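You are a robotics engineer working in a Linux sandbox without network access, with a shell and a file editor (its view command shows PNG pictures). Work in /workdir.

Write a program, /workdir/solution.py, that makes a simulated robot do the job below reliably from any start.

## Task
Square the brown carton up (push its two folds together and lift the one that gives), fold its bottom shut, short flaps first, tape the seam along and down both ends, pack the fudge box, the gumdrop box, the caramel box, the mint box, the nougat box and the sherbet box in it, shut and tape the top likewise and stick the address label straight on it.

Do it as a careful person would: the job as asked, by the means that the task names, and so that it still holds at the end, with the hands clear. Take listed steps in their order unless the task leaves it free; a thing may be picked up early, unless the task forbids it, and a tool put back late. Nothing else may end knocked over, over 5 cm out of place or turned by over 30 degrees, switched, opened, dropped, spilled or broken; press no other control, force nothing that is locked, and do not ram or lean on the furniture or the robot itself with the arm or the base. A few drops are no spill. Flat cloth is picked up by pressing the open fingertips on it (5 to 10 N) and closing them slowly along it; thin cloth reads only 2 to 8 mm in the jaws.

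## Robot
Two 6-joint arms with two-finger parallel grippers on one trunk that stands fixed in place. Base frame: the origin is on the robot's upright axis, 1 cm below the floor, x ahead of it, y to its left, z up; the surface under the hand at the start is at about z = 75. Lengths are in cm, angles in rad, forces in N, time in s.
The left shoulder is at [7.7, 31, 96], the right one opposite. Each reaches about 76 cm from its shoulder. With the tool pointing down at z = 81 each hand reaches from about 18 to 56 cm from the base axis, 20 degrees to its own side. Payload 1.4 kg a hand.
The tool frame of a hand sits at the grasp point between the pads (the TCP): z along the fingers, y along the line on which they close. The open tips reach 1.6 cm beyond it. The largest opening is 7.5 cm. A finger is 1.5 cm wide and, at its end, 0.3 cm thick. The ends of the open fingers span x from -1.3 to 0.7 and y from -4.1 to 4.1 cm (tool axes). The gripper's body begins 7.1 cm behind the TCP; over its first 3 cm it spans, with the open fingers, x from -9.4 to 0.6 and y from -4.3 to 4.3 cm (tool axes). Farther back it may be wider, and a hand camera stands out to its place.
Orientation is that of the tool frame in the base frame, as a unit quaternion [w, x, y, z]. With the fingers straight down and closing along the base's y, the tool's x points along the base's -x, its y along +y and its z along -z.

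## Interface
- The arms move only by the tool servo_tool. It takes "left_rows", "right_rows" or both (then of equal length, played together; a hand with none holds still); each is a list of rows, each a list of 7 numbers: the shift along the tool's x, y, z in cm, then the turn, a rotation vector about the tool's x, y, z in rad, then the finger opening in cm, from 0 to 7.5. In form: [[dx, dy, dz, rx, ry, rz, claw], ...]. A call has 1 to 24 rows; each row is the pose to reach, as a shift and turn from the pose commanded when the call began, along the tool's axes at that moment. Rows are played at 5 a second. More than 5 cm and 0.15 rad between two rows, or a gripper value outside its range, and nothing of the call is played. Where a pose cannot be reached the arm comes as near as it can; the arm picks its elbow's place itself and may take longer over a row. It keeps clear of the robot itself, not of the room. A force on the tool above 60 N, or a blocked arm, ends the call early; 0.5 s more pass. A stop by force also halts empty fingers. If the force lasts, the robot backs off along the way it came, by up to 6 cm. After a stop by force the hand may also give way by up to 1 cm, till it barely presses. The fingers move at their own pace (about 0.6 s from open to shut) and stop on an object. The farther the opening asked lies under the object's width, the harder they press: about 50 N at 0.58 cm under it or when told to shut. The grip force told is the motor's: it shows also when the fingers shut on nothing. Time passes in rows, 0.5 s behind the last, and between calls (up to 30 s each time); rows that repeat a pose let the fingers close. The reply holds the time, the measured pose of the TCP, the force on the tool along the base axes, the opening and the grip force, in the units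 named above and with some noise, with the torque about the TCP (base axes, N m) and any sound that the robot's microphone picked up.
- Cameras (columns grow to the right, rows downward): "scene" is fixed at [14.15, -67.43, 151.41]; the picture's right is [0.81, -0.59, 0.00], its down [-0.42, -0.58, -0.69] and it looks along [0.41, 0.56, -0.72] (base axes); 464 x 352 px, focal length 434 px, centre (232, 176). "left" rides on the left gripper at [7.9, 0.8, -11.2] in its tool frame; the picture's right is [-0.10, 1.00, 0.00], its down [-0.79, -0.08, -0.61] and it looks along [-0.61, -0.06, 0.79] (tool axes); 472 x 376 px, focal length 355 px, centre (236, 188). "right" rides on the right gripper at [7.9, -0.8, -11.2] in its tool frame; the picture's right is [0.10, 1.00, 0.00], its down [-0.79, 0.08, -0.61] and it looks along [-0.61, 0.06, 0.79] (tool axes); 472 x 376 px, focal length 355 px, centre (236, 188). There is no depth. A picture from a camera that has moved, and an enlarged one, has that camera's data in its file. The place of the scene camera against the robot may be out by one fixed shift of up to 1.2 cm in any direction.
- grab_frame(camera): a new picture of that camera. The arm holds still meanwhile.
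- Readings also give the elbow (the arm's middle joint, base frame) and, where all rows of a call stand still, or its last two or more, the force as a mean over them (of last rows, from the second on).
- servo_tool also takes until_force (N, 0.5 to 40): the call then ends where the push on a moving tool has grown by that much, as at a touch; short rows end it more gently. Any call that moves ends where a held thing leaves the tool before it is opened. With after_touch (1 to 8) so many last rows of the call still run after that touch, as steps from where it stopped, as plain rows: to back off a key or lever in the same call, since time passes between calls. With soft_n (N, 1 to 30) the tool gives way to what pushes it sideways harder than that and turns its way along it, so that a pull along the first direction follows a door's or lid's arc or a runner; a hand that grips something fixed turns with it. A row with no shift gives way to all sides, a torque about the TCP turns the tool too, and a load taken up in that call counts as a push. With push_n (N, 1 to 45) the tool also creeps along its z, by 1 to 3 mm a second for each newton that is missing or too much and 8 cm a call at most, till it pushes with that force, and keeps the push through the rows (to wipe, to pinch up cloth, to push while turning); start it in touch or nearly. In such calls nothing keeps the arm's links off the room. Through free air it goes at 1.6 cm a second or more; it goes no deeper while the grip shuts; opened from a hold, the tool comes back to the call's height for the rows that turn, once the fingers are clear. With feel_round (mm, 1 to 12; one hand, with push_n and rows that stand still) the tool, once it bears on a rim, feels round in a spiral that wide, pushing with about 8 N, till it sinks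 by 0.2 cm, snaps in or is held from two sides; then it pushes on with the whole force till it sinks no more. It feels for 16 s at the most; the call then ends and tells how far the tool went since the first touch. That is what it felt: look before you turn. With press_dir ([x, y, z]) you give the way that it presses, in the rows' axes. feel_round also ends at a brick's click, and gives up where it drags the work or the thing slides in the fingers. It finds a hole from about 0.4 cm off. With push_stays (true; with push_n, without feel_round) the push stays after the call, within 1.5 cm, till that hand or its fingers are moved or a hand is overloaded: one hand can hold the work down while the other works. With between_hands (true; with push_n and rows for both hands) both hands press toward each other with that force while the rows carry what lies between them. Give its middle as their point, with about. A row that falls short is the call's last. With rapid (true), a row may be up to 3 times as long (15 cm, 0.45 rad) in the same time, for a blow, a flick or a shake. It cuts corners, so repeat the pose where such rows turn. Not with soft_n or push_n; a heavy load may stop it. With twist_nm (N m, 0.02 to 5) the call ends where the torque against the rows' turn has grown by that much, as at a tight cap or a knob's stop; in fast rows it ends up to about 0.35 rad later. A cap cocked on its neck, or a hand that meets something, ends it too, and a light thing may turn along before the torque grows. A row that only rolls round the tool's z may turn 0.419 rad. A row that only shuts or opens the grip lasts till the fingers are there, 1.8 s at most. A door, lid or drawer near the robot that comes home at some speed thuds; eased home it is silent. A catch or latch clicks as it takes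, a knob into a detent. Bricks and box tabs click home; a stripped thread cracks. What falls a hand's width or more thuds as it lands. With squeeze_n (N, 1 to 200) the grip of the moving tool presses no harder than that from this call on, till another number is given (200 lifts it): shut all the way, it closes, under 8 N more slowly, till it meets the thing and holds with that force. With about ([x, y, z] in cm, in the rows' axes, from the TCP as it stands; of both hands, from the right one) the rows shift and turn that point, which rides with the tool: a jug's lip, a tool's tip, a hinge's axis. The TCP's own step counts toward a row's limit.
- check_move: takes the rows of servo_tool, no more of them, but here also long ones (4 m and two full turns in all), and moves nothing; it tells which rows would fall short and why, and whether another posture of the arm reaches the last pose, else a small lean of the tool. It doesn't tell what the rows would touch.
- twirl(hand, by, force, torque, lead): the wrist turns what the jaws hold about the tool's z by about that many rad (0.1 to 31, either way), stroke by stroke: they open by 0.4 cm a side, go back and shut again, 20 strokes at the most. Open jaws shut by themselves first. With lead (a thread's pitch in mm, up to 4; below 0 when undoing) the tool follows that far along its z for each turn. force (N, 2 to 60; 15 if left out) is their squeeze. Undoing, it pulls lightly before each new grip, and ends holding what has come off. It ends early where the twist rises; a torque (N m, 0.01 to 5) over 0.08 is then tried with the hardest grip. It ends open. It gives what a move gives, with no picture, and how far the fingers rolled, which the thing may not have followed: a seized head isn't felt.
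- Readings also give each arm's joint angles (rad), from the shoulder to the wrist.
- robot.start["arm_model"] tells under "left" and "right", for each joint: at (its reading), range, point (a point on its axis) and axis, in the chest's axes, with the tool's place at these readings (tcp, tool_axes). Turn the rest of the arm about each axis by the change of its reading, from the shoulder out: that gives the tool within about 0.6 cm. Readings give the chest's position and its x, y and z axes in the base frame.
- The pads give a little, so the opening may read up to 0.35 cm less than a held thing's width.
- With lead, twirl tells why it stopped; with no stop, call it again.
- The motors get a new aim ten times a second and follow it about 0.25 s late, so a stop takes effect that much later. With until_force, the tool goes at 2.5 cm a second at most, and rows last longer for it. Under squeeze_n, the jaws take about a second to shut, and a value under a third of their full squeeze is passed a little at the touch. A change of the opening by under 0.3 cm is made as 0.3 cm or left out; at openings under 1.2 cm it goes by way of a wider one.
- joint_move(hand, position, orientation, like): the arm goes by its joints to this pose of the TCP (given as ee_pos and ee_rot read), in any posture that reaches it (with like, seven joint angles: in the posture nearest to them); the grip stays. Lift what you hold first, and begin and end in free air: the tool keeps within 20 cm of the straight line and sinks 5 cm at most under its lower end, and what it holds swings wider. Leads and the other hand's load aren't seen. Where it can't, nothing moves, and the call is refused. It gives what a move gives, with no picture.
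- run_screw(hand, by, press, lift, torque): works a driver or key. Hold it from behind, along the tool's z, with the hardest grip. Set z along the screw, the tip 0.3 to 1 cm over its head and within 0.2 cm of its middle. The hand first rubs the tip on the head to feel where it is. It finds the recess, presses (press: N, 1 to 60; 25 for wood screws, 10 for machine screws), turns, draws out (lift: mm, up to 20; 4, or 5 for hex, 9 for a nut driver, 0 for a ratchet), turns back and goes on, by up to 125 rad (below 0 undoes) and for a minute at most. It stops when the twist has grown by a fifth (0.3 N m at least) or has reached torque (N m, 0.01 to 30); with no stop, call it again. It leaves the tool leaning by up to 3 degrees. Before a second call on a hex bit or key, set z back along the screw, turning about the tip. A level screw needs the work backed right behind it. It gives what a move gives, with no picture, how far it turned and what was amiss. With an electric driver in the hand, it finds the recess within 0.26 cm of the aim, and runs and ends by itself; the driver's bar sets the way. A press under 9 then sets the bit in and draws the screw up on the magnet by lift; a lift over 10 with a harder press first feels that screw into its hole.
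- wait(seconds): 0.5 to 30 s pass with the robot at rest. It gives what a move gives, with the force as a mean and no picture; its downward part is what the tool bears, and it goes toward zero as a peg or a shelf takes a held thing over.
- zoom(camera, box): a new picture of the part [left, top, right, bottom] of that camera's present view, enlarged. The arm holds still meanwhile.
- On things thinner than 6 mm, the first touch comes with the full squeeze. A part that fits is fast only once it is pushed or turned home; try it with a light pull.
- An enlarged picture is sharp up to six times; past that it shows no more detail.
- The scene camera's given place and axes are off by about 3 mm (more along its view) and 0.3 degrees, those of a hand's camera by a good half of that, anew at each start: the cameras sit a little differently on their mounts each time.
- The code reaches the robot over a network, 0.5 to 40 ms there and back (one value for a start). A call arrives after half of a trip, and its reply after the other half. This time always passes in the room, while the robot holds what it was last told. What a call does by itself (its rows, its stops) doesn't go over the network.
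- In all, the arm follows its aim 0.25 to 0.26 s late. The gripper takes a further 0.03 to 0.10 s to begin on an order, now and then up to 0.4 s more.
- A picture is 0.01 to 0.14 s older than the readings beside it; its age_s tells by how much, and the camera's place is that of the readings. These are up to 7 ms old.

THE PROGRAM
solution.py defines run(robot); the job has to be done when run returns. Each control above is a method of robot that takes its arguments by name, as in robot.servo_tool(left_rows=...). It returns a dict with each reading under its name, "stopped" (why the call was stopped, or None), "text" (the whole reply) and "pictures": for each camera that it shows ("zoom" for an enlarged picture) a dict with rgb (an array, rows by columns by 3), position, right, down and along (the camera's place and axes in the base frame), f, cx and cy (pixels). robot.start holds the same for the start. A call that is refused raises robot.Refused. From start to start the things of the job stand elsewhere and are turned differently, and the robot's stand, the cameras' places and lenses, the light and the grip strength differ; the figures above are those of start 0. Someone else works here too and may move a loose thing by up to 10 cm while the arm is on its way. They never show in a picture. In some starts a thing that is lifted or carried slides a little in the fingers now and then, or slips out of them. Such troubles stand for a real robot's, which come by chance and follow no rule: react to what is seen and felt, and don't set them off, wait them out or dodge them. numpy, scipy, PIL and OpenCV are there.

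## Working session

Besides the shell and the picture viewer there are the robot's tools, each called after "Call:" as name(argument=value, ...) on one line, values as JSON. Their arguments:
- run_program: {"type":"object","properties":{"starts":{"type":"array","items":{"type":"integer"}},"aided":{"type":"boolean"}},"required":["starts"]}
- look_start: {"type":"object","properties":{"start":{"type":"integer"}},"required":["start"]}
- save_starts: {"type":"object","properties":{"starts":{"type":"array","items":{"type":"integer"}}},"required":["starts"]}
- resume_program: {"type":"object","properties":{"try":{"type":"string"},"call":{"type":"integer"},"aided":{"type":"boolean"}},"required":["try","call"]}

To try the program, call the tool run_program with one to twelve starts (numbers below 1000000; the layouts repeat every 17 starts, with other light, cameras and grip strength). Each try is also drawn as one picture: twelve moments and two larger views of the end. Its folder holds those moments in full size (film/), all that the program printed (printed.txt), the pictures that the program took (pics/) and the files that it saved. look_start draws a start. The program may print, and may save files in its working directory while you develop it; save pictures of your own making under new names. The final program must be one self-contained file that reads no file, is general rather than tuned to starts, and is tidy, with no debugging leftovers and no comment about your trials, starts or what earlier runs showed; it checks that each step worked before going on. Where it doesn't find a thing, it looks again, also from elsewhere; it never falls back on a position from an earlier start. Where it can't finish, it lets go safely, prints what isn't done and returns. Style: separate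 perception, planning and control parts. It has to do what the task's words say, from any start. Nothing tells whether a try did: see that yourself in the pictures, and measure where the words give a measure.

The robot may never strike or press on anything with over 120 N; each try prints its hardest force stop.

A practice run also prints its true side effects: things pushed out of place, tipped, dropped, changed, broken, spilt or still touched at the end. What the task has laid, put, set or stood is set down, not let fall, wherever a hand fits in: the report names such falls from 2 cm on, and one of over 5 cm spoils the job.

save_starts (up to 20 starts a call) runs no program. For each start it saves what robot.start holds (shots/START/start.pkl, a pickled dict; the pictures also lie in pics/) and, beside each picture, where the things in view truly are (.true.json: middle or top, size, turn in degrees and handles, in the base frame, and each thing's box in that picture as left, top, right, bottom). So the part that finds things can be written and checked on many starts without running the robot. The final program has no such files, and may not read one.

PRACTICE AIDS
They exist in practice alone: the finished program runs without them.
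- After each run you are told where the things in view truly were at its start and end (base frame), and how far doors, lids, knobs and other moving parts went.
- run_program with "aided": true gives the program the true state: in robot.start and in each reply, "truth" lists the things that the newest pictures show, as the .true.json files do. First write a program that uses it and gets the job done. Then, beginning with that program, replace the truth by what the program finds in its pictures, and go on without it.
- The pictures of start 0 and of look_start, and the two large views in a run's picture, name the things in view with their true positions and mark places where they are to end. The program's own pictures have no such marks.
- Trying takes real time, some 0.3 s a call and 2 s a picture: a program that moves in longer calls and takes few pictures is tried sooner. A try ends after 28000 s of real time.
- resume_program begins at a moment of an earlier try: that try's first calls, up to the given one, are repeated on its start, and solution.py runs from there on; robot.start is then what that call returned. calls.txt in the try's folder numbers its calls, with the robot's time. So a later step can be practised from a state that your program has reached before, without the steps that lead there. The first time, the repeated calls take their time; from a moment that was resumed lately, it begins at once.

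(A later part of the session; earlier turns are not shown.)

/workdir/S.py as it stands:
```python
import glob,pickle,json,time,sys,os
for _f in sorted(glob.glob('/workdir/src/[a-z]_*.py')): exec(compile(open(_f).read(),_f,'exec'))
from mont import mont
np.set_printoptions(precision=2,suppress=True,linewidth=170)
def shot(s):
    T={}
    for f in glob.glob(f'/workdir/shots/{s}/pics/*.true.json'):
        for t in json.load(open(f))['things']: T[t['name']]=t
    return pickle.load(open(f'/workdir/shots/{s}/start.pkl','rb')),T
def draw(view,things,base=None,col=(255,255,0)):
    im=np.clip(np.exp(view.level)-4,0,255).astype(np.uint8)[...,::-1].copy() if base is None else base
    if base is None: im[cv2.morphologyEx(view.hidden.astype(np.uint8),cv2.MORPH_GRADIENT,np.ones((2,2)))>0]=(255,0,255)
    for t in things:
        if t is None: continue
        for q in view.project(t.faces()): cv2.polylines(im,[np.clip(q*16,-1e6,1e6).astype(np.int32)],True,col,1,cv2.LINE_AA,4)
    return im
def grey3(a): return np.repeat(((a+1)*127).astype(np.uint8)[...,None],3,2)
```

```bash
cd /workdir && cat src/h_control.py src/i_eyes.py src/z_dev.py
```

```text
# =============================================================================================
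# Control: driving the two arms
# =============================================================================================

class Hands:
    """Moves the tools to true poses; the arm models turn these into what the motors should read."""

    def __init__(self, robot):
        self.robot = robot
        self.reading = dict(robot.start)
        self.ideal = {hand: Arm(hand) for hand in HANDS}
        self.arm = dict(self.ideal)
        self.order = {hand: self.read_pose(hand) for hand in HANDS}
        self.gap = dict.fromkeys(HANDS, OPEN)
        self.load = dict.fromkeys(HANDS)
        self.pinching = dict.fromkeys(HANDS, False)
        self.holding_down = dict.fromkeys(HANDS, False)

    def call(self, control, **arguments):
        try:
            reply = getattr(self.robot, control)(**arguments)
        except self.robot.Refused as refusal:
            raise Trouble(f'{control} was refused: {refusal}') from refusal
        self.reading.update(reply)
        return reply

    def read_pose(self, hand):
        w, x, y, z = self.reading[f'{hand}_ee_rot']
        return pose(self.reading[f'{hand}_ee_pos'], Rotation.from_quat([x, y, z, w]).as_matrix())

    def joints(self, hand):
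        return self.ideal[hand].solve(self.read_pose(hand))[0]

    def ordered_joints(self, hand):
        return self.ideal[hand].solve(self.order[hand])[0]

    def tool(self, hand):
        return self.arm[hand].tool(self.joints(hand))

    def fingertip(self, hand):
        return apply(self.tool(hand), FINGERTIP)

    def opening(self, hand):
        return self.reading[f'{hand}_finger_gap']

    def busy(self, hand):
        return self.pinching[hand] or self.holding_down[hand]

    def balls(self, hand):
        return self.arm[hand].balls(self.joints(hand), self.opening(hand), self.load[hand])

    def pressing(self, hand, tool, force):
        return self.arm[hand].exerting(tool, (force, FINGERTIP))

    def wait(self, seconds):
        self.call('wait', seconds=seconds)

    def move(self, step=3., turn=0.13, **goals):
        """Straight through the poses given for each hand, by at most `step` and `turn` a row."""
        corners = {hand: [self.order[hand]] for hand in goals}
        for hand, tools in goals.items():
            joints, margins = self.arm[hand].solve(np.reshape(tools, (-1, 4, 4)))
            if margins.min() < -0.08:
                raise Trouble(f'a pose is out of the {hand} arm\'s reach')
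            corners[hand] += list(self.ideal[hand].tool(np.clip(joints, *JOINT_RANGE)))
        paths = {hand: [] for hand in goals}
        for legs in zip(*(zip(poses, poses[1:]) for poses in corners.values())):
            count = 1 + int(max(max(norm(place_of(second) - place_of(first)) / step,
                                    norm(turn_between(first, second)) / turn) for first, second in legs))
            for hand, leg in zip(goals, legs):
                paths[hand] += [blend(*leg, (index + 1) / count) for index in range(count)]
        self.play(paths)

    def play(self, paths, **options):
        count = len(next(iter(paths.values())))
        for batch in np.array_split(np.arange(count), -(-count // 24)):
            rows = {f'{hand}_rows': [self.row(hand, path[index]) for index in batch] for hand, path in paths.items()}
            stopped = self.call('servo_tool', **rows, **options)['stopped']
            for hand, path in paths.items():
                self.order[hand] = self.read_pose(hand) if stopped else path[batch[-1]]
            if stopped:
                raise Trouble(f'a move was stopped: {stopped}')

    def row(self, hand, target):
        offset = apply(inverse(self.order[hand]), place_of(target))
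        return [*offset.tolist(), *turn_between(self.order[hand], target).tolist(), float(self.gap[hand])]

    def grip(self, squeeze=200, **gaps):
        gaps = {hand: gap for hand, gap in gaps.items() if gap != self.gap[hand]}
        if gaps:
            self.gap.update(gaps)
            self.play({hand: [self.order[hand]] * (1 if squeeze == 200 else 6) for hand in gaps}, squeeze_n=squeeze)

    def pinch(self, hand):
        self.pinching[hand] = True
        self.grip(**{hand: 0})

    def unpinch(self, hand, clear):
        self.grip(**{hand: PINCH_GAP})
        self.pinching[hand] = False
        self.move(**{hand: clear}, step=2)

    def draw_back(self, hand, distance):
        """Along the fingers, as far as the arm can."""
        tools = self.tool(hand) @ shift(z=-np.linspace(0, distance, 7))
        self.move(**{hand: tools[max(0, np.cumprod(self.arm[hand].solve(tools)[1] > -0.02).sum() - 1)]}, step=2)

    def travel(self, hand, goal, room, step=4.5):
        """To a tool pose or a posture, round whatever is in the room."""
        arm = self.arm[hand]
        if goal.ndim == 2:
            goal, margin = arm.solve(goal)
            if margin < -0.03:
                raise Trouble(f'a goal is out of the {hand} arm\'s reach')
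        start = self.ordered_joints(hand)
        if np.abs(goal - start).max() < 0.003:
            return
        room = replace(room, balls=self.balls(OTHER[hand]))
        poses = self.ideal[hand].tool(plan_route(arm, start, goal, room, self.opening(hand), self.load[hand]))
        path = [poses[0]]
        for before, after in zip(poses, poses[1:]):
            if norm(place_of(after) - place_of(path[-1])) > step or norm(turn_between(path[-1], after)) > 0.032 * step:
                path.append(before)
        self.play({hand: path[1:] + [poses[-1]]})


# =============================================================================================
# Control: taking pictures, and keeping track of the things
# =============================================================================================

class Eyes:
    """Points the cameras, and enters what they find in the workplace."""

    def __init__(self, hands, place):
        self.hands, self.place = hands, place
        self.calibration = Calibration()
        self.overview = None

    def shoot(self, camera, box=None):
        hands = self.hands
        if box is None:
            picture = hands.call('grab_frame', camera=camera)['pictures'][camera]
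        else:
            picture = hands.call('zoom', camera=camera, box=[int(side) for side in box])['pictures']['zoom']
        return Shot(camera, picture, {hand: hands.joints(hand) for hand in HANDS},
                    {hand: hands.opening(hand) for hand in HANDS}, dict(hands.load))

    def view(self, camera, box=None):
        return self.calibration.view(self.shoot(camera, box))

    def close_up(self, point, size):
        """The scene camera's view of about so many cm round a point."""
        whole = self.overview
        half = whole.size / 2 * min(1., whole.focal * size / norm(point - place_of(whole.frame)) / whole.size[1])
        middle = np.clip(whole.project(point), half, whole.size - half)
        return self.view('scene', [*(middle - half), *(middle + half)])

    def tour(self, hand, targets, distances, room):
        hands, shots = self.hands, []
        room = replace(room, balls=hands.balls(OTHER[hand]))
        for joints in spread_out([viewpoints(hand, hands.arm[hand], target, distances, room) for target in targets],
                                 hands.joints(hand)):
            with contextlib.suppress(Trouble):
                hands.travel(hand, joints, room)
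                shots.append(self.shoot(hand))
        return shots

    def glance(self, hand, target, distances, unlike=(), near=None, steepness=35):
        """Views of the target from a handy posture, away from the given views: one, or none if there is no way."""
        hands, room = self.hands, room_of(self.place)
        arm = hands.arm[hand]
        joints = viewpoints(hand, arm, target, distances, replace(room, balls=hands.balls(OTHER[hand])), steepness)
        if not len(joints):
            return []
        cost = norm((joints - (hands.joints(hand) if near is None else near)) * [1.5, 1, 1, 1, 1, 0.7])
        sights = unit(place_of(arm.tool(joints) @ hand_camera(hand)) - target)
        for view in unlike:
            cost += 6 * ramp(norm(sights - unit(place_of(view.frame) - target)), 0.6, 0)
        middles, radii = arm.balls(joints, 0)
        scene_line = np.linspace(target, place_of(self.overview.frame), 20)
        cost += 3 * ramp((cdist(middles.reshape(-1, 3), scene_line).min(1).reshape(-1, len(radii)) - radii).min(1), 16, 0)
        for index in np.argsort(cost)[:3]:
            with contextlib.suppress(Trouble):
                hands.travel(hand, joints[index], room)
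                return [self.view(hand)]
        return []

    def survey(self):
        """Calibrate the arms and cameras on the flat carton, then find everything else."""
        hands, place, calibration = self.hands, self.place, self.calibration
        for hand in HANDS:
            hands.travel(hand, REST[hand], Room(84))
        hands.grip(left=0, right=0)
        carton = self.find_carton_roughly()
        room = Room(carton.table + 7, (Block(shift(carton.x + 54, 0, 100), vec(30, 100, 60)),))
        width, height = self.overview.size
        shots = [self.shoot('scene', [left * width, top * height, (left + 0.6) * width, (top + 0.6) * height])
                 for left, top in zip(*grid([0, 0.4], [0, 0.4]))]
        sides = []
        for hand in HANDS:
            side = SIDE[hand]
            corners = [(17, 10), (17, -10), (-17, 10), (-17, -10), (17, 10), (17, -10), (-10, 0), (10, 0), (0, 0)]
            shots += self.tour(hand, [carton.point(side * along, across, 0) for along, across in corners], (25, 45), room)
            beside = [(-7, 34), (12, 34), (20, 18)]
            sides += self.tour(hand, [carton.place + [ahead, -side * out, 0] for ahead, out in beside], (33, 48), room)
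            hands.travel(hand, REST[hand], room)
        place.carton, miss = calibration.fit(shots, carton)
        if miss > 0.25:
            raise Trouble('the cameras do not agree on where the carton lies')
        hands.arm = {hand: calibration.arm(hand) for hand in HANDS}
        views = [calibration.view(shot) for shot in shots + sides]
        for ahead, out in ((0, 30), (20, 25), (-10, 40), (10, 50)):
            missing = self.find_things(views)
            for hand in {'left' if name in BOXES else 'right' for name in missing}:
                targets = [carton.place + [ahead + step, -SIDE[hand] * out, 0] for step in (-8, 8)]
                views += [calibration.view(shot) for shot in self.tour(hand, targets, (30, 55), room)]
            if not missing:
                return self.find_furniture(views)
        raise Trouble('not found: ' + ', '.join(missing))

    def find_carton_roughly(self):
        self.overview = self.view('scene')
        carton = find_flat_carton(self.overview, 75)
        for hand, side in itertools.product(HANDS, (-10, 10, -25)):
            if not carton:
                for shot in self.tour(hand, [vec(42, side, 75)], (48, 62), Room(88)):
                    carton = find_flat_carton(self.calibration.view(shot), 75)
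                self.hands.travel(hand, REST[hand], Room(88))
        if not carton:
            raise Trouble('not found: the carton')
        return carton

    def find_things(self, views):
        """Look for what is not found yet; gives the names of what is still missing."""
        place, (x, y, table) = self.place, self.place.carton.place
        place.gun = place.gun or find_gun(Gun(x - 13, y - 40, table, 0), 21, views)
        place.label = place.label or find_label(Label(x + 20, y - 28, table, 0), 18, views)
        for name in sorted(set(BOXES) - set(place.boxes), key=PLAINEST_FIRST.index):
            box = find_box(name, Box(x + 5, y + 25, table, 0), 36, views, place.things())
            if box:
                place.boxes[name] = box
        found = {'tape gun': place.gun, 'label': place.label, **dict.fromkeys(BOXES), **place.boxes}
        return [name for name, thing in found.items() if not thing]

    def find_furniture(self, views):
        place, middle = self.place, self.place.carton.place
        place.edges = [find_edge(middle + 10 * X, 90, np.arange(30, 80, 0.7), 50, views),
                       find_edge(middle + 10 * X, -90, np.arange(40, 80, 0.7), 50, views),
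                       find_edge(middle, 180, np.arange(13, 30, 0.7), 90, views)]
        front = find_edge(middle + 6 * Y, 180, -np.arange(16, 45, 0.7), 40, views)
        place.board = Board(front.x, front.y, front.table, front.yaw + 180)

    def look_at_carton(self, hands=HANDS, **spread):
        """Fit the carton anew; `spread` tells by how much its place and angles may differ from the belief."""
        expected, views = self.place.carton, []
        spread = {**dict(x=1.5, y=1.5, yaw=4), **spread}
        middle = expected.faces().reshape(-1, 3).mean(0)
        for wider in (1, 2, 4):
            for hand in hands:
                views += self.glance(hand, middle, (36, 52), views)
            sightings = [sight_carton(view) for view in views + [self.close_up(middle, 44 + 6 * wider)]]
            carton = fit_carton(expected, {name: sigma * wider for name, sigma in spread.items()}, sightings)
            if carton:
                self.place.carton = carton
                return carton
        raise Trouble('the carton is not as it should be')

    def look_for(self, thing, find, hands, height):
        """Find a thing again from two sides, and farther afield if it is not where it was."""
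        middle, views = thing.faces().reshape(-1, 3).mean(0), []
        for reach, distances in ((4, (18, 30)), (13, (28, 45)), (26, (38, 58))):
            for hand in hands:
                views += self.glance(hand, middle, np.add(distances, height), views, steepness=30)
            found = find(reach, views + [self.close_up(middle, 20 + height + 2 * reach)])
            if found:
                return found
        raise Trouble(f'the {type(thing).__name__.lower()} is not to be seen')

    def look_at_box(self, name):
        place, box = self.place, self.place.boxes[name]
        place.boxes[name] = self.look_for(box, lambda reach, views: find_box(name, box, reach, views, place.things(box)),
                                          HANDS if box.y < 5 else ('left', 'left'), 0)
        return place.boxes[name]

    def look_at_gun(self):
        gun = self.place.gun
        self.place.gun = self.look_for(gun, lambda reach, views: find_gun(gun, reach, views), ('right', 'right'), 10)
        return self.place.gun

    def still_there(self, hand, thing, likeness):
        """Whether the hand's camera, as far as it can tell, shows the thing in its place."""
        view = self.view(hand)
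        match, visible = agreement(thing, Sighting(view, likeness(view)))
        return match > 0.6 or visible < 0.2


# ---- development harness (not in the final build) ----
import pickle, time, traceback
np.set_printoptions(precision=2, suppress=True, linewidth=160)
class Spy:
    def __init__(s, robot):
        s.r=robot; s.start=robot.start; s.Refused=robot.Refused; s.n=0; s.truth={}; s.fresh={}; s.log=[]; s.take(robot.start); s.said=set(); s.pics=0
    def take(s, r):
        s.last=r
        if 'truth' in r: s.fresh.update({t['name']:t for t in r['truth']}); s.truth.update(s.fresh)
    def __getattr__(s, name):
        def f(**k):
            s.n+=1; r=getattr(s.r,name)(**k)
            if name in('servo_tool','wait') and 'travel' not in [f.name for f in traceback.extract_stack()]: s.fresh={}
            s.take(r)
            if name in('grab_frame','zoom'): s.pics+=1
            for l in r['text'].split('\n'):
                if not l.startswith(('left_','right_','clock','chest','left joints allow','right joints allow')) and 'times; it has' not in l and l.strip() and l!='taken' and 'rip' not in l.split(): print(f'   [{s.n}]',l[:140])
            return r
        return f
import json, os, sys
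CFG=json.load(open('/workdir/dev.json'))
WALLS={'front':(0,8.65),'back':(0,-8.65),'left':(-12.2,0),'right':(12.2,0)}
def true_carton(F):
    """middle, yaw, tilt, angles from the true state"""
    g=lambda n:F.get('brown carton '+n); A={n.split()[2][0]+n.split()[3][0]:t['now'] for n,t in F.items() if 'now' in t and n.startswith('brown')}
    th=A.get('rw',A.get('lw',180-A.get('bw',np.nan))); A['rw']=th; th=90 if np.isnan(th) else th; P,Q=[],[]
    for w,(x,y) in WALLS.items():
        c=np.array([x-y*cos(th),y*sin(th),0]); t=F.get('brown carton') if w=='front' else g(w+' wall'); d=np.array([np.sign(y),0,0]) if y else np.sign(x)*np.array([cos(th),-sin(th),0])
        if t: P.append(c); Q.append(t['centre'])
        for e,s in (('bottom',-1),('top',1)):
            t=g(f'{w} {e} flap')
            if t: p=c+[0,0,s*(4.7 if x else 5.07)]; P+=[p,p+8*s*d]; Q+=[t['pivot'],np.array(t['pivot'])+8*np.array(t['axis'])]
    if len(P)<3: return None
    P,Q=np.array(P,float),np.array(Q,float); R=Rotation.align_vectors(Q-Q.mean(0),P-P.mean(0))[0].as_matrix()
    return Q.mean(0)-R@P.mean(0),wrap(bearing(R[:,0])+90,180)-90,np.degrees(np.arccos(min(1,abs(R[2,2])))),A
def tc(tag=''):
    t=true_carton(SPY.fresh)
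    if t is None: return tag+' (no truth)'
    m,yaw,tilt,A=t; m=apply(JOB.dev['G'],m); end='t' if JOB.place.carton.other_end_shut else 'b'
    return f"{tag} T({m[0]:.1f},{m[1]:.1f},{yaw+bearing(JOB.dev['G'][:3,0]):.0f}) t{tilt:.0f} c{A.get('rw',A.get('lw',0)):.0f} "+' '.join(f'{k}{v:.0f}' for k,v in sorted(A.items()) if k[1]!='w' and abs(v)>1.5 and (k[1]==end or abs(v-90)>4))
def dbg(tag='',size=50,at=None):
    v=JOB.eyes.close_up(JOB.place.carton.point(0,0,12) if at is None else at,size); cv2.imwrite(f'dbg{SPY.n:04d}.png',np.clip(np.exp(v.level)-4,0,255).astype(np.uint8)[...,::-1] if 'zoom' not in SPY.last['pictures'] else SPY.last['pictures']['zoom']['rgb'][...,::-1])
    if tag!='': print('  ',SPY.n,tc(str(tag)))
def _wrap(cls,name,after):
    f=getattr(cls,name)
    def g(s,*a,**k):
        r=f(s,*a,**k); after(s,r,*a); return r
    setattr(cls,name,g)
def _seen(s,c,*a):
    if CFG.get('v',1) and 'G' in JOB.dev: print(f"  {SPY.n} see({c.x:.1f},{c.y:.1f},{c.yaw:.0f}) c{c.corner:.0f} "+' '.join(f'{n}{getattr(c,n):.0f}' for n in FLAPS if abs(getattr(c,n))>1.5),tc('|'))
_wrap(Eyes,'look_at_carton',_seen)
def _surveyed(s,r):
    t=SPY.truth.get('brown carton'); c=s.place.carton
    if t: m=apply(pose(t['centre'])@rot_z(t['yaw']),[8.5,0,0]); m[2]=t['foot_top_z'][0]; JOB.dev['G']=c.frame@inverse(pose(m)@rot_z(t['yaw']))
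_wrap(Eyes,'survey',_surveyed)
class _P(pickle.Pickler):
    def persistent_id(s,o):
        if isinstance(o,Spy): return 'SPY'
        if isinstance(o,type) and globals().get(o.__name__) is o: return o.__name__
class _U(pickle.Unpickler):
    def persistent_load(s,p): return globals()[p]
def save(name,o): _P(open(name,'wb')).dump(o)
def restore(name): return _U(open(name,'rb')).load()
SPY=None
def run(robot):
    global SPY,JOB
    SPY=Spy(robot); first=0; key=lambda r:[r['clock'],r['left_ee_pos'],r['right_ee_pos']]
    if robot.start['clock']>0:
        import glob
        for f in sorted(glob.glob('/workdir/runs/*/mark*.json'))[::-1]:
            k=json.load(open(f))
            if abs(k[0]-robot.start['clock'])<.3 and np.allclose(k[1:],key(robot.start)[1:],atol=.15): break
        else: print('no mark',key(robot.start)); return
        JOB,first,SPY.n,T=restore(f[:-4]+'pkl'); SPY.truth={**T,**SPY.truth}; N=Job(SPY)
        for a,b in ((JOB,N),(JOB.hands,N.hands),(JOB.eyes,N.eyes),(JOB.place,N.place)): a.__dict__.update({**b.__dict__,**a.__dict__})
    else: JOB=Job(SPY); JOB.dev={}
    for i,(what,step) in enumerate(JOB.steps()):
        if i<first: continue
        t0=time.process_time()
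        try: step()
        except Exception as e:
            print('FAILED',what,SPY.n,repr(e),' < '.join(f'{f.name}:{f.lineno}' for f in traceback.extract_tb(e.__traceback__)[::-1][:5])); save('fail.pkl',JOB)
            if 'G' in JOB.dev: dbg('end')
            return
        print(f'#{i} {what[:14]} @{SPY.n} {time.process_time()-t0:.0f}s'); save(f'mark{i}.pkl',(JOB,i+1,SPY.n,SPY.truth)); json.dump(key(JOB.hands.reading),open(f'mark{i}.json','w'))
        if i>=CFG.get('until',99): break
```

```bash
cd /workdir && cat src/j_job.py; cat dry.py; cat ed.py; cat build; cat dev.json
```

```text
# =============================================================================================
# The job
# =============================================================================================

class Worker:
    """What all steps share: the workplace, the hands and eyes, and ways to try a thing again."""

    def __init__(self, robot):
        self.place = Workplace()
        self.hands = Hands(robot)
        self.eyes = Eyes(self.hands, self.place)
        self.spot = self.gun_home = None

    def room(self, *without):
        return room_of(self.place, *without)

    def room_for(self, hand, *without):
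        """The room with the other arm in it, if that has to stay where it is."""
        other = OTHER[hand]
        return replace(self.room(*without), balls=self.hands.balls(other) if self.hands.busy(other) else ())

    def give_way(self, hand, tools):
        """Take an idle hand out of the way of the other one's poses."""
        hands = self.hands
        if not hands.busy(hand) and Room(0, balls=hands.balls(hand)).apart(*hands.arm[OTHER[hand]].swept(tools)).min() < 6:
            hands.travel(hand, ASIDE[hand], self.room())

    def until(self, done, act, tries=3):
        """Act until the check is met; after trouble, let go and begin again from what is then seen."""
        trouble = None
        for _ in range(tries):
            if done():
                return
            try:
                act()
            except Trouble as caught:
                trouble = caught
                print(f'Trying again: {trouble}')
                self.let_go()
        if not done():
            raise trouble or Trouble('it did not work in several tries')

    def persist(self, act, tries=3):
        """The same for an action that checks itself."""
        results = []
        self.until(lambda: results, lambda: results.append(act()), tries)

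    def let_go(self):
        """Stop pushing, open the fingers and draw the hands back."""
        hands = self.hands
        for hand in HANDS:
            with contextlib.suppress(Trouble):
                hands.move(**{hand: hands.tool(hand)})
                if hands.opening(hand) > 0.05 or hands.pinching[hand]:
                    hands.grip(**{hand: min(OPEN, hands.opening(hand) + 3)})
                hands.load[hand], hands.pinching[hand] = None, False
                hands.draw_back(hand, 6)

    def survey(self):
        self.eyes.survey()
        self.gun_home = self.place.gun
        self.spot = plan_work_spot(self.hands.arm['right'], self.place)
        self.feel_height()

    def feel_height(self):
        hands, carton = self.hands, self.place.carton
        for hand in HANDS:
            for along in (14, 6):
                tool = fingertip_at(carton.point(along * SIDE[hand], 3, 0), carton.frame @ rot_z(90) @ rot_y(160))
                hands.travel(hand, shift(z=5) @ tool, self.room())
                hands.move(**{hand: hands.pressing(hand, tool, -3 * UP)}, step=1)
                print('touch', hand, along, round(hands.fingertip(hand)[2] - carton.table - (0.6 + 0.6 * min(1, (20.5 + along * SIDE[hand]) / 17)), 2), end='; ')
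                hands.move(**{hand: shift(z=5) @ tool})
            hands.travel(hand, REST[hand], self.room())


class BoxHandler(Worker):
    """Moves the boxes of sweets."""
    SQUEEZE = 10

    def take_box(self, name, hand, pick):
        hands, box = self.hands, self.place.boxes[name]
        hands.grip(**{hand: OPEN})
        hands.travel(hand, shift(z=5) @ pick, self.room())
        hands.move(**{hand: shift(z=3.5) @ pick})
        lag = place_of(shift(z=3.5) @ pick - hands.tool(hand))
        if not self.eyes.still_there(hand, box, lambda view: like_box(view, name, box.place)):
            raise Trouble(f'the {name} box has been moved')
        hands.move(**{hand: pose(lag) @ pick}, step=1.2)
        hands.grip(self.SQUEEZE, **{hand: 0})
        hands.move(**{hand: shift(z=5) @ pick}, step=1.2)
        if abs(hands.opening(hand) - box.size[1]) > 1:
            hands.move(**{hand: pick}, step=1.2)
            raise Trouble(f'the {name} box is not well in the hand')

    def move_box(self, name, busy):
        """Set a box down where the left hand reaches it well."""
        hands, place = self.hands, self.place
        box = self.eyes.look_at_box(name)
        room = self.room(box)
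        hand, goal, pick, put = plan_transfer({'left': hands.arm['left']}, box, *free_spots(box, place, busy), room, room, OPEN, 5)
        hands.travel(OTHER[hand], REST[OTHER[hand]], self.room())
        self.take_box(name, hand, pick)
        hands.load[hand] = box_load(box, inverse(put) @ goal)
        hands.travel(hand, shift(z=5) @ put, room, step=3)
        hands.move(**{hand: put}, step=1.2)
        place.boxes[name] = box.moved_to(goal)
        hands.grip(**{hand: OPEN})
        hands.load[hand] = None
        hands.move(**{hand: shift(z=5) @ put})

    def clear(self, busy):
        """Take the boxes off the busy ground."""
        for name in BOXES:
            if distance_to([self.place.boxes[name]], busy).min() < 0.5:
                self.persist(lambda: self.move_box(name, busy))


class GunHandler(Worker):
    """Takes up the tape gun and lays it down."""
    grasp = None

    def bearing_gun(self, gun_pose, force=np.zeros(3)):
        """The pose to aim at so that the sagging arm has the gun here and pushes with its roller."""
        in_tool = inverse(self.grasp)
        return self.hands.arm['right'].exerting(gun_pose @ self.grasp, (Gun.WEIGHT * UP, apply(in_tool, Gun.WEIGHT_AT)),
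                                                (force, apply(in_tool, Gun.ROLLER)))

    def take_gun(self, hanging):
        hands = self.hands
        hands.grip(right=OPEN)
        for _ in range(4):
            gun, self.grasp = self.eyes.look_at_gun(), gun_grasp(hanging)
            pick = gun.own_frame @ self.grasp
            hands.travel('right', shift(z=8) @ pick, self.room())
            hands.move(right=shift(z=5) @ pick)
            if not self.eyes.still_there('right', gun, like_gun):
                continue
            hands.move(right=pose(place_of(shift(z=5) @ pick - hands.tool('right'))) @ pick, step=1.5)
            hands.grip(right=0)
            with contextlib.suppress(Trouble):
                if 1.4 < hands.opening('right') < 2.8:
                    hands.move(right=[self.bearing_gun(shift(z=up) @ gun.own_frame) for up in (1, 10)], step=1)
                    hands.load['right'], self.place.gun = gun_load(self.grasp), None
                    return
            hands.grip(right=OPEN)
            hands.move(right=shift(z=10) @ pick)
        raise Trouble('the tape gun could not be picked up')

    def lay_gun(self, gun):
        hands = self.hands
        hands.travel('right', self.bearing_gun(shift(z=10) @ gun.own_frame), self.room(), step=3)
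        hands.move(right=[self.bearing_gun(shift(z=1) @ gun.own_frame), gun.own_frame @ self.grasp], step=1)
        hands.grip(right=6)
        hands.load['right'], self.place.gun = None, gun
        hands.move(right=shift(z=9) @ gun.own_frame @ self.grasp)

    def ready_gun(self):
        """Turn the gun aside so that it can be gripped for taping."""
        rest = plan_gun_rest(self.hands.arm['right'], self.place, self.spot)
        self.take_gun(hanging=False)
        self.lay_gun(rest)


class Erector(BoxHandler):
    """Squares the carton, stands it up and turns it over."""

    def clear_for_erecting(self):
        carton, goal = self.place.carton, plan_squaring_spot(self.place, self.spot)
        ways = [carton.moved_to(blend(carton.frame, goal.frame, part)) for part in (0, 0.3, 0.6, 1)]
        self.clear(np.vstack([way.patch((-21, 21), (-14.5, 14.5)) for way in ways[1:]]
                             + [way.patch((-25, -21), (-5, 3)) for way in ways]
                             + [goal.patch((-25, 5), (-16, 16)), self.spot.patch((-19, 19), (-17, 19))]))

    def squeeze_folds(self, carton, pitches, force, corner=0.):
        """Aims for both hands that push the two folds toward each other."""
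        tools = {'left': fold_touch(carton, 'left', pitches['left'], corner, -0.5),
                 'right': fold_touch(carton, 'right', pitches['right'], corner, -0.5 - 2.5 * ramp(corner, 25, 90))}
        way = unit(place_of(tools['right'] - tools['left']))
        forces = {'left': force * carton.way(1, 0, 0) - 2 * UP, 'right': -force * way}
        return {hand: self.hands.pressing(hand, tools[hand], forces[hand]) for hand in HANDS}

    def go_to_folds(self, cartons, corners):
        hands, carton = self.hands, self.place.carton
        room = self.room(carton)
        pitches = {hand: plan_fold_pitch(hands.arm[hand], hand, cartons, corners, room) for hand in HANDS}
        hands.grip(left=0, right=0)
        for hand in HANDS:
            hands.travel(hand, fold_touch(carton, hand, pitches[hand], corners[0], 4, 1.5), self.room())
        hands.move(**{hand: fold_touch(carton, hand, pitches[hand], corners[0], -0.5, 1.5) for hand in HANDS}, step=1.2)
        return pitches

    def slide_flat(self, goal):
        hands, carton = self.hands, self.place.carton
        pitches = self.go_to_folds([carton, goal], [0])
        aims = [self.squeeze_folds(carton.moved_to(blend(carton.frame, goal.frame, part)), pitches, 7)
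                for part in np.linspace(0, 1, 6)]
        hands.move(**{hand: [aim[hand] for aim in aims] for hand in HANDS}, step=0.8)
        self.place.carton = carton.moved_to(goal.frame)
        hands.move(**{hand: [fold_touch(goal, hand, pitches[hand], 0, up, 1.5) for up in (0, 4)] for hand in HANDS},
                   step=1.2)

    def unfold(self):
        """Push the folds together, lift the right one as it gives, and lead it up until the walls stand."""
        hands, carton = self.hands, self.place.carton
        start = carton.corner if carton.corner > 8 else 0
        pitches = self.go_to_folds([carton], [start, 45, 90])
        hands.move(**self.squeeze_folds(carton, pitches, 3 if start else 8, start), step=1)
        if not start:
            flat, start = norm(hands.fingertip('left') - hands.fingertip('right')), 24
            for force in range(8, 45, 3):
                hands.move(**self.squeeze_folds(carton, pitches, force, start), step=1)
                given = flat - norm(hands.fingertip('left') - hands.fingertip('right'))
                print(force, round(given, 1), end=', ')
                if given > 0.8 + 0.06 * (force - 8):
                    break
            else:
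                hands.move(**self.squeeze_folds(carton, pitches, 6), step=1)
                raise Trouble('the folds did not give')
        aims = [self.squeeze_folds(carton, pitches, 3, corner) for corner in np.linspace(start + 5, 90, 7)]
        hands.move(**{hand: [aim[hand] for aim in aims] for hand in HANDS}, step=1.2)
        self.place.carton = carton.opened_to(90)
        hands.move(left=[fold_touch(carton, 'left', pitches['left'], 90, up, out) for up, out in ((1, 1), (6, 4), (7, 15))])
        self.overbend(carton, pitches['right'])

    def overbend(self, carton, pitch):
        """Lean the walls well past square for a while, so that they spring back to square."""
        hands = self.hands
        corners = np.array([105, 105, 116, 127, 137])
        states = [carton.opened_to(corner) for corner in corners]
        tops = [place_of(state.hinge('F') @ shift(-1, -up, -state.wall / 2)) for state, up in zip(states, (4, 0, 0, 0, -0.4))]
        room = self.room(self.place.carton)
        leaning = fold_touch(carton, 'right', pitch, np.array([90, 100, 110]), -2)
        hands.move(right=leaning[1:], step=1.2)
        self.place.carton = states[0]
        stroke = plan_stroke(hands.arm['left'], tops, [replace(room, balls=hands.balls('right')).plus(state.blocks())
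                                                       for state in states], carton.way(0.3, 0.4, -1))
        hands.travel('left', stroke[0], self.room())
        hands.move(left=stroke[1:], step=1)
        hands.wait(7)
        hands.move(left=stroke[-2::-1], step=1.5)
        hands.move(right=[*leaning[::-1], fold_touch(carton, 'right', pitch, 75, 3, 1)], step=1.5)
        self.place.carton = carton.opened_to(90)

    def square_up(self):
        goal = plan_squaring_spot(self.place, self.spot)
        self.until(lambda: self.eyes.look_at_carton(x=3, y=3, corner=2).is_near(goal, 2.5, 7), lambda: self.slide_flat(goal))
        self.unfold()
        self.eyes.look_at_carton(corner=10, y=3)

    def take_flap(self, hand, tools):
        """Begin a planned pinch; gives the poses that remain."""
        hands = self.hands
        self.give_way(OTHER[hand], tools)
        hands.grip(**{hand: PINCH_GAP})
        hands.travel(hand, tools[0], self.room())
        hands.move(**{hand: tools[1]}, step=1.5)
        hands.pinch(hand)
        return tools[2:]

    def stand_up(self):
        """Take the upper flap that faces the robot, and roll the carton onto its far end."""
        hands, carton = self.hands, self.place.carton
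        states = standing_up(carton, self.spot, 30)
        _, first, *tools, clear = plan_pinch(hands.arm['left'], 'F', states, self.room(carton), 0.03)
        hands.travel('right', ASIDE['right'], self.room())
        hands.grip(left=6)
        bent, straight = (place_of(state.flap_frame('F') @ shift(z=carton.flap - 1.5)) for state in (states[0][1], carton))
        astride = pose(straight - bent) @ first
        hands.travel('left', pose(carton.way(0, -5, 0)) @ astride, self.room())
        hands.move(left=[astride, first @ shift(y=2 * np.sign(first[2, 1]))], step=1)
        hands.gap['left'] = 2
        hands.move(left=first, step=0.7)
        hands.pinch('left')
        hands.move(left=tools, step=0.7, turn=0.05)
        self.place.carton = replace(carton.moved_to(self.spot.frame), lying=False)
        hands.unpinch('left', clear)
        self.eyes.look_at_carton(x=3, y=3, yaw=8, corner=6, F=8)


class Folder(Erector):
    """Folds the flaps of the standing carton's upper end."""
    CREASE = 50         # a fresh crease is too stiff for a push; pinched and bent this far, it gives

    def plan_crease(self, hand, name, carton):
        """Take the flap where it is, bring the carton into the given state, bend the flap and ease it back."""
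        states = folding(carton, name, self.CREASE)
        states = [(np.eye(4), self.place.carton), *states, states[-2]]
        return plan_pinch(self.hands.arm[hand], name, states, self.room_for(hand, self.place.carton))

    def crease(self, hand, name, carton=None):
        hands, carton = self.hands, carton or self.place.carton
        *tools, back, clear = self.take_flap(hand, self.plan_crease(hand, name, carton))
        hands.move(**{hand: [hands.pressing(hand, tool, -3 * UP) for tool in tools]}, step=1, turn=0.07); dbg('creased ' + name)
        hands.wait(3)
        hands.move(**{hand: back}, step=1)
        self.place.carton = replace(carton, **{name: 0.6 * self.CREASE})
        hands.unpinch(hand, clear)

    def crease_short_flaps(self):
        """The left hand holds a long flap, so that the right one can pull the walls square as it begins."""
        carton, arms = self.place.carton, self.hands.arm
        square = carton.opened_to(90)
        room = replace(self.room(carton), balls=arms['right'].swept(self.plan_crease('right', 'R', square), PINCH_GAP))
        clear, = self.take_flap('left', plan_pinch(arms['left'], 'N', [(np.eye(4), carton)], room))
        self.crease('right', 'R', square)
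        self.hands.unpinch('left', clear)
        self.eyes.look_at_carton(corner=4, R=15)
        self.crease('right', 'L')
        self.eyes.look_at_carton(corner=4, L=15)

    def push_flaps(self, flaps, angles, forces, spread=0.):
        """Push two opposite flaps down together, hold them until the creases have set, and let them rise."""
        hands, carton = self.hands, self.place.carton
        names = list(flaps.values())
        states = [replace(carton, **{name: getattr(carton, name) - 22 for name in names})]
        states += [replace(carton, **dict.fromkeys(names, angle)) for angle in angles]
        aims = plan_flap_pushes(hands.arm, flaps, states, [0, *forces], self.room(carton), spread, carton)
        hands.grip(left=0, right=0)
        self.give_way('left', aims['right'][:1])
        for hand in ('right', 'left'):
            hands.travel(hand, aims[hand][0], self.room())
        hands.move(**{hand: aims[hand][1:] for hand in HANDS}, step=1, turn=0.1)
        hands.wait(6); dbg('pushed')
        hands.move(**{hand: aims[hand][-2::-1] for hand in HANDS}, step=1.5)
        self.place.carton = replace(carton, **dict.fromkeys(names, 0.6 * angles[-1]))
        self.eyes.look_at_carton(**dict.fromkeys(names, 12))

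    def fold_short_bottom_flaps(self):
        self.push_flaps(dict(left='L', right='R'), [45, 70, 90, 110, 130, 152], [1, 3, 3, 3, 3, 3.5])

    def fold_long_bottom_flaps(self):
        for name in 'NF':
            self.crease('left', name)
            self.eyes.look_at_carton(**{name: 15})
        self.push_flaps(dict(left='F', right='N'), [35, 55, 72, 90], [1, 4, 5, 7], [0, 0, 0, 1.5, 3])


class Job(Folder, GunHandler):

    def steps(self):
        return [('look over the table', self.survey),
                ('lay the tape gun ready', self.ready_gun),
                ('make room', self.clear_for_erecting),
                ('square the carton', self.square_up),
                ('stand it up', self.stand_up),
                ('crease the short flaps', self.crease_short_flaps),
                ('fold the short flaps', self.fold_short_bottom_flaps),
                ('fold the long flaps', self.fold_long_bottom_flaps)]


def run(robot):
    job = Job(robot)
    steps = job.steps()
    for index, (_, step) in enumerate(steps):
        try:
            step()
        except Trouble as trouble:
            job.let_go()
            print(f'Stopped, as {trouble}. Not done: ' + '; '.join(what for what, _ in steps[index:]))
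            return
    print('The carton is packed, taped and labelled.')
"""kinematic dry run with perfect perception: dry.py [layouts] (from=step)"""
from tmp.g2 import *
import S, traceback
from fake import Fake
from multiprocessing import Pool
S.dbg=lambda *a,**k:None; OUT=[]; S.print=lambda *a,**k:OUT.append(' '.join(map(str,a))) if str(a[0]).startswith(('Trying','!')) else None
class V:
    def __init__(s,F): s.frame=F
Eyes.view=lambda s,cam,box=None:V(s.hands.tool(cam)@hand_camera(cam))
Eyes.still_there=lambda *a:True
def lac(s,hands=HANDS,**k):
    c=s.place.carton; v=[]
    for h in hands:
        if not s.hands.busy(h) and s.hands.load[h] is None: v+=s.glance(h,c.faces().reshape(-1,3).mean(0),(36,52),v) or OUT.append('noview') or []
    return c
Eyes.look_at_carton=lac
def lf(s,thing,find,hands,height):
    v=[]
    for h in hands: v+=s.glance(h,thing.faces().reshape(-1,3).mean(0),np.add((18,30),height),v,steepness=30)
    if not v: OUT.append('noview '+type(thing).__name__)
    return thing
Eyes.look_for=lf
exec(open('/workdir/tmp/dry_more.py').read())
_op=Hands.opening
def opening(s,h):
    fr=sys._getframe(1); n=fr.f_code.co_name
    return fr.f_locals['box'].size[1] if 'box' in fr.f_locals else 2.1 if 'gun' in n else .3 if n=='pinch' else _op(s,h)
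Hands.opening=opening
def one(n):
    del OUT[:]; R=Fake(n%17); J=S.JOB=Job(R); P=workplace(n); J.place.__dict__.update(P.__dict__); J.eyes.overview=V(pose(R.start['pictures']['scene']['position'])); J.dev={}; t0=time.time(); what=''
    try:
        for h in HANDS: J.hands.travel(h,REST[h],Room(84))
        J.eyes.survey=lambda:None
        for i,(what,step) in enumerate(J.steps()): step()
    except Exception as e: OUT.append(f'FAILED {what} {e!r} '+' < '.join(f'{f.name}:{f.lineno}' for f in traceback.extract_tb(e.__traceback__)[::-1][:5])); J.hands.robot=None; del J.eyes.survey; J.eyes.overview=None; save(f'tmp/dry/fail{n}.pkl',J)
    return f'{n} {f(J.spot) if J.spot else ""} {time.time()-t0:.0f}s '+'; '.join(dict.fromkeys(OUT)).replace('Trying again: ','~')
if __name__=='__main__':
    for o in Pool(2).imap(one,[int(a) for a in sys.argv[1:]] or range(17)): print(o,flush=True)
"""rep(file, old, new) / redef(file, name, text): edit helpers"""
import re,glob
def _f(f): return glob.glob(f'/workdir/src/{f}*.py')[0] if '/' not in f else f
def rep(f,a,b):
    f=_f(f); s=open(f).read(); assert s.count(a)==1,(f,s.count(a),a[:70]); open(f,'w').write(s.replace(a,b))
def redef(f,name,text):
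    f=_f(f); L=open(f).read().split('\n'); I=[i for i,l in enumerate(L) if re.match(rf'\s*(def|class) {name}\b',l)]; assert len(I)==1,(f,name,I); i=I[0]
    ind=len(L[i])-len(L[i].lstrip()); j=i+1
    while j<len(L) and (not L[j].strip() or len(L[j])-len(L[j].lstrip())>ind): j+=1
    if text.strip():
        while not L[j-1].strip(): j-=1
    L[i:j]=text.strip('\n').split('\n') if text.strip() else []; open(f,'w').write('\n'.join(L))
def add(f,text,method=False):
    f=_f(f); s=open(f).read().rstrip('\n'); open(f,'w').write(s+('\n\n' if method else '\n\n\n')+text.strip('\n')+'\n\n\n')
#!/bin/bash
# ./build [final | extra files]
cd /workdir
if [ "$1" = final ]; then cat src/[a-y]_*.py > solution.py; else cat src/[a-z]_*.py "$@" > solution.py; fi
python3 -m py_compile solution.py
{}
```

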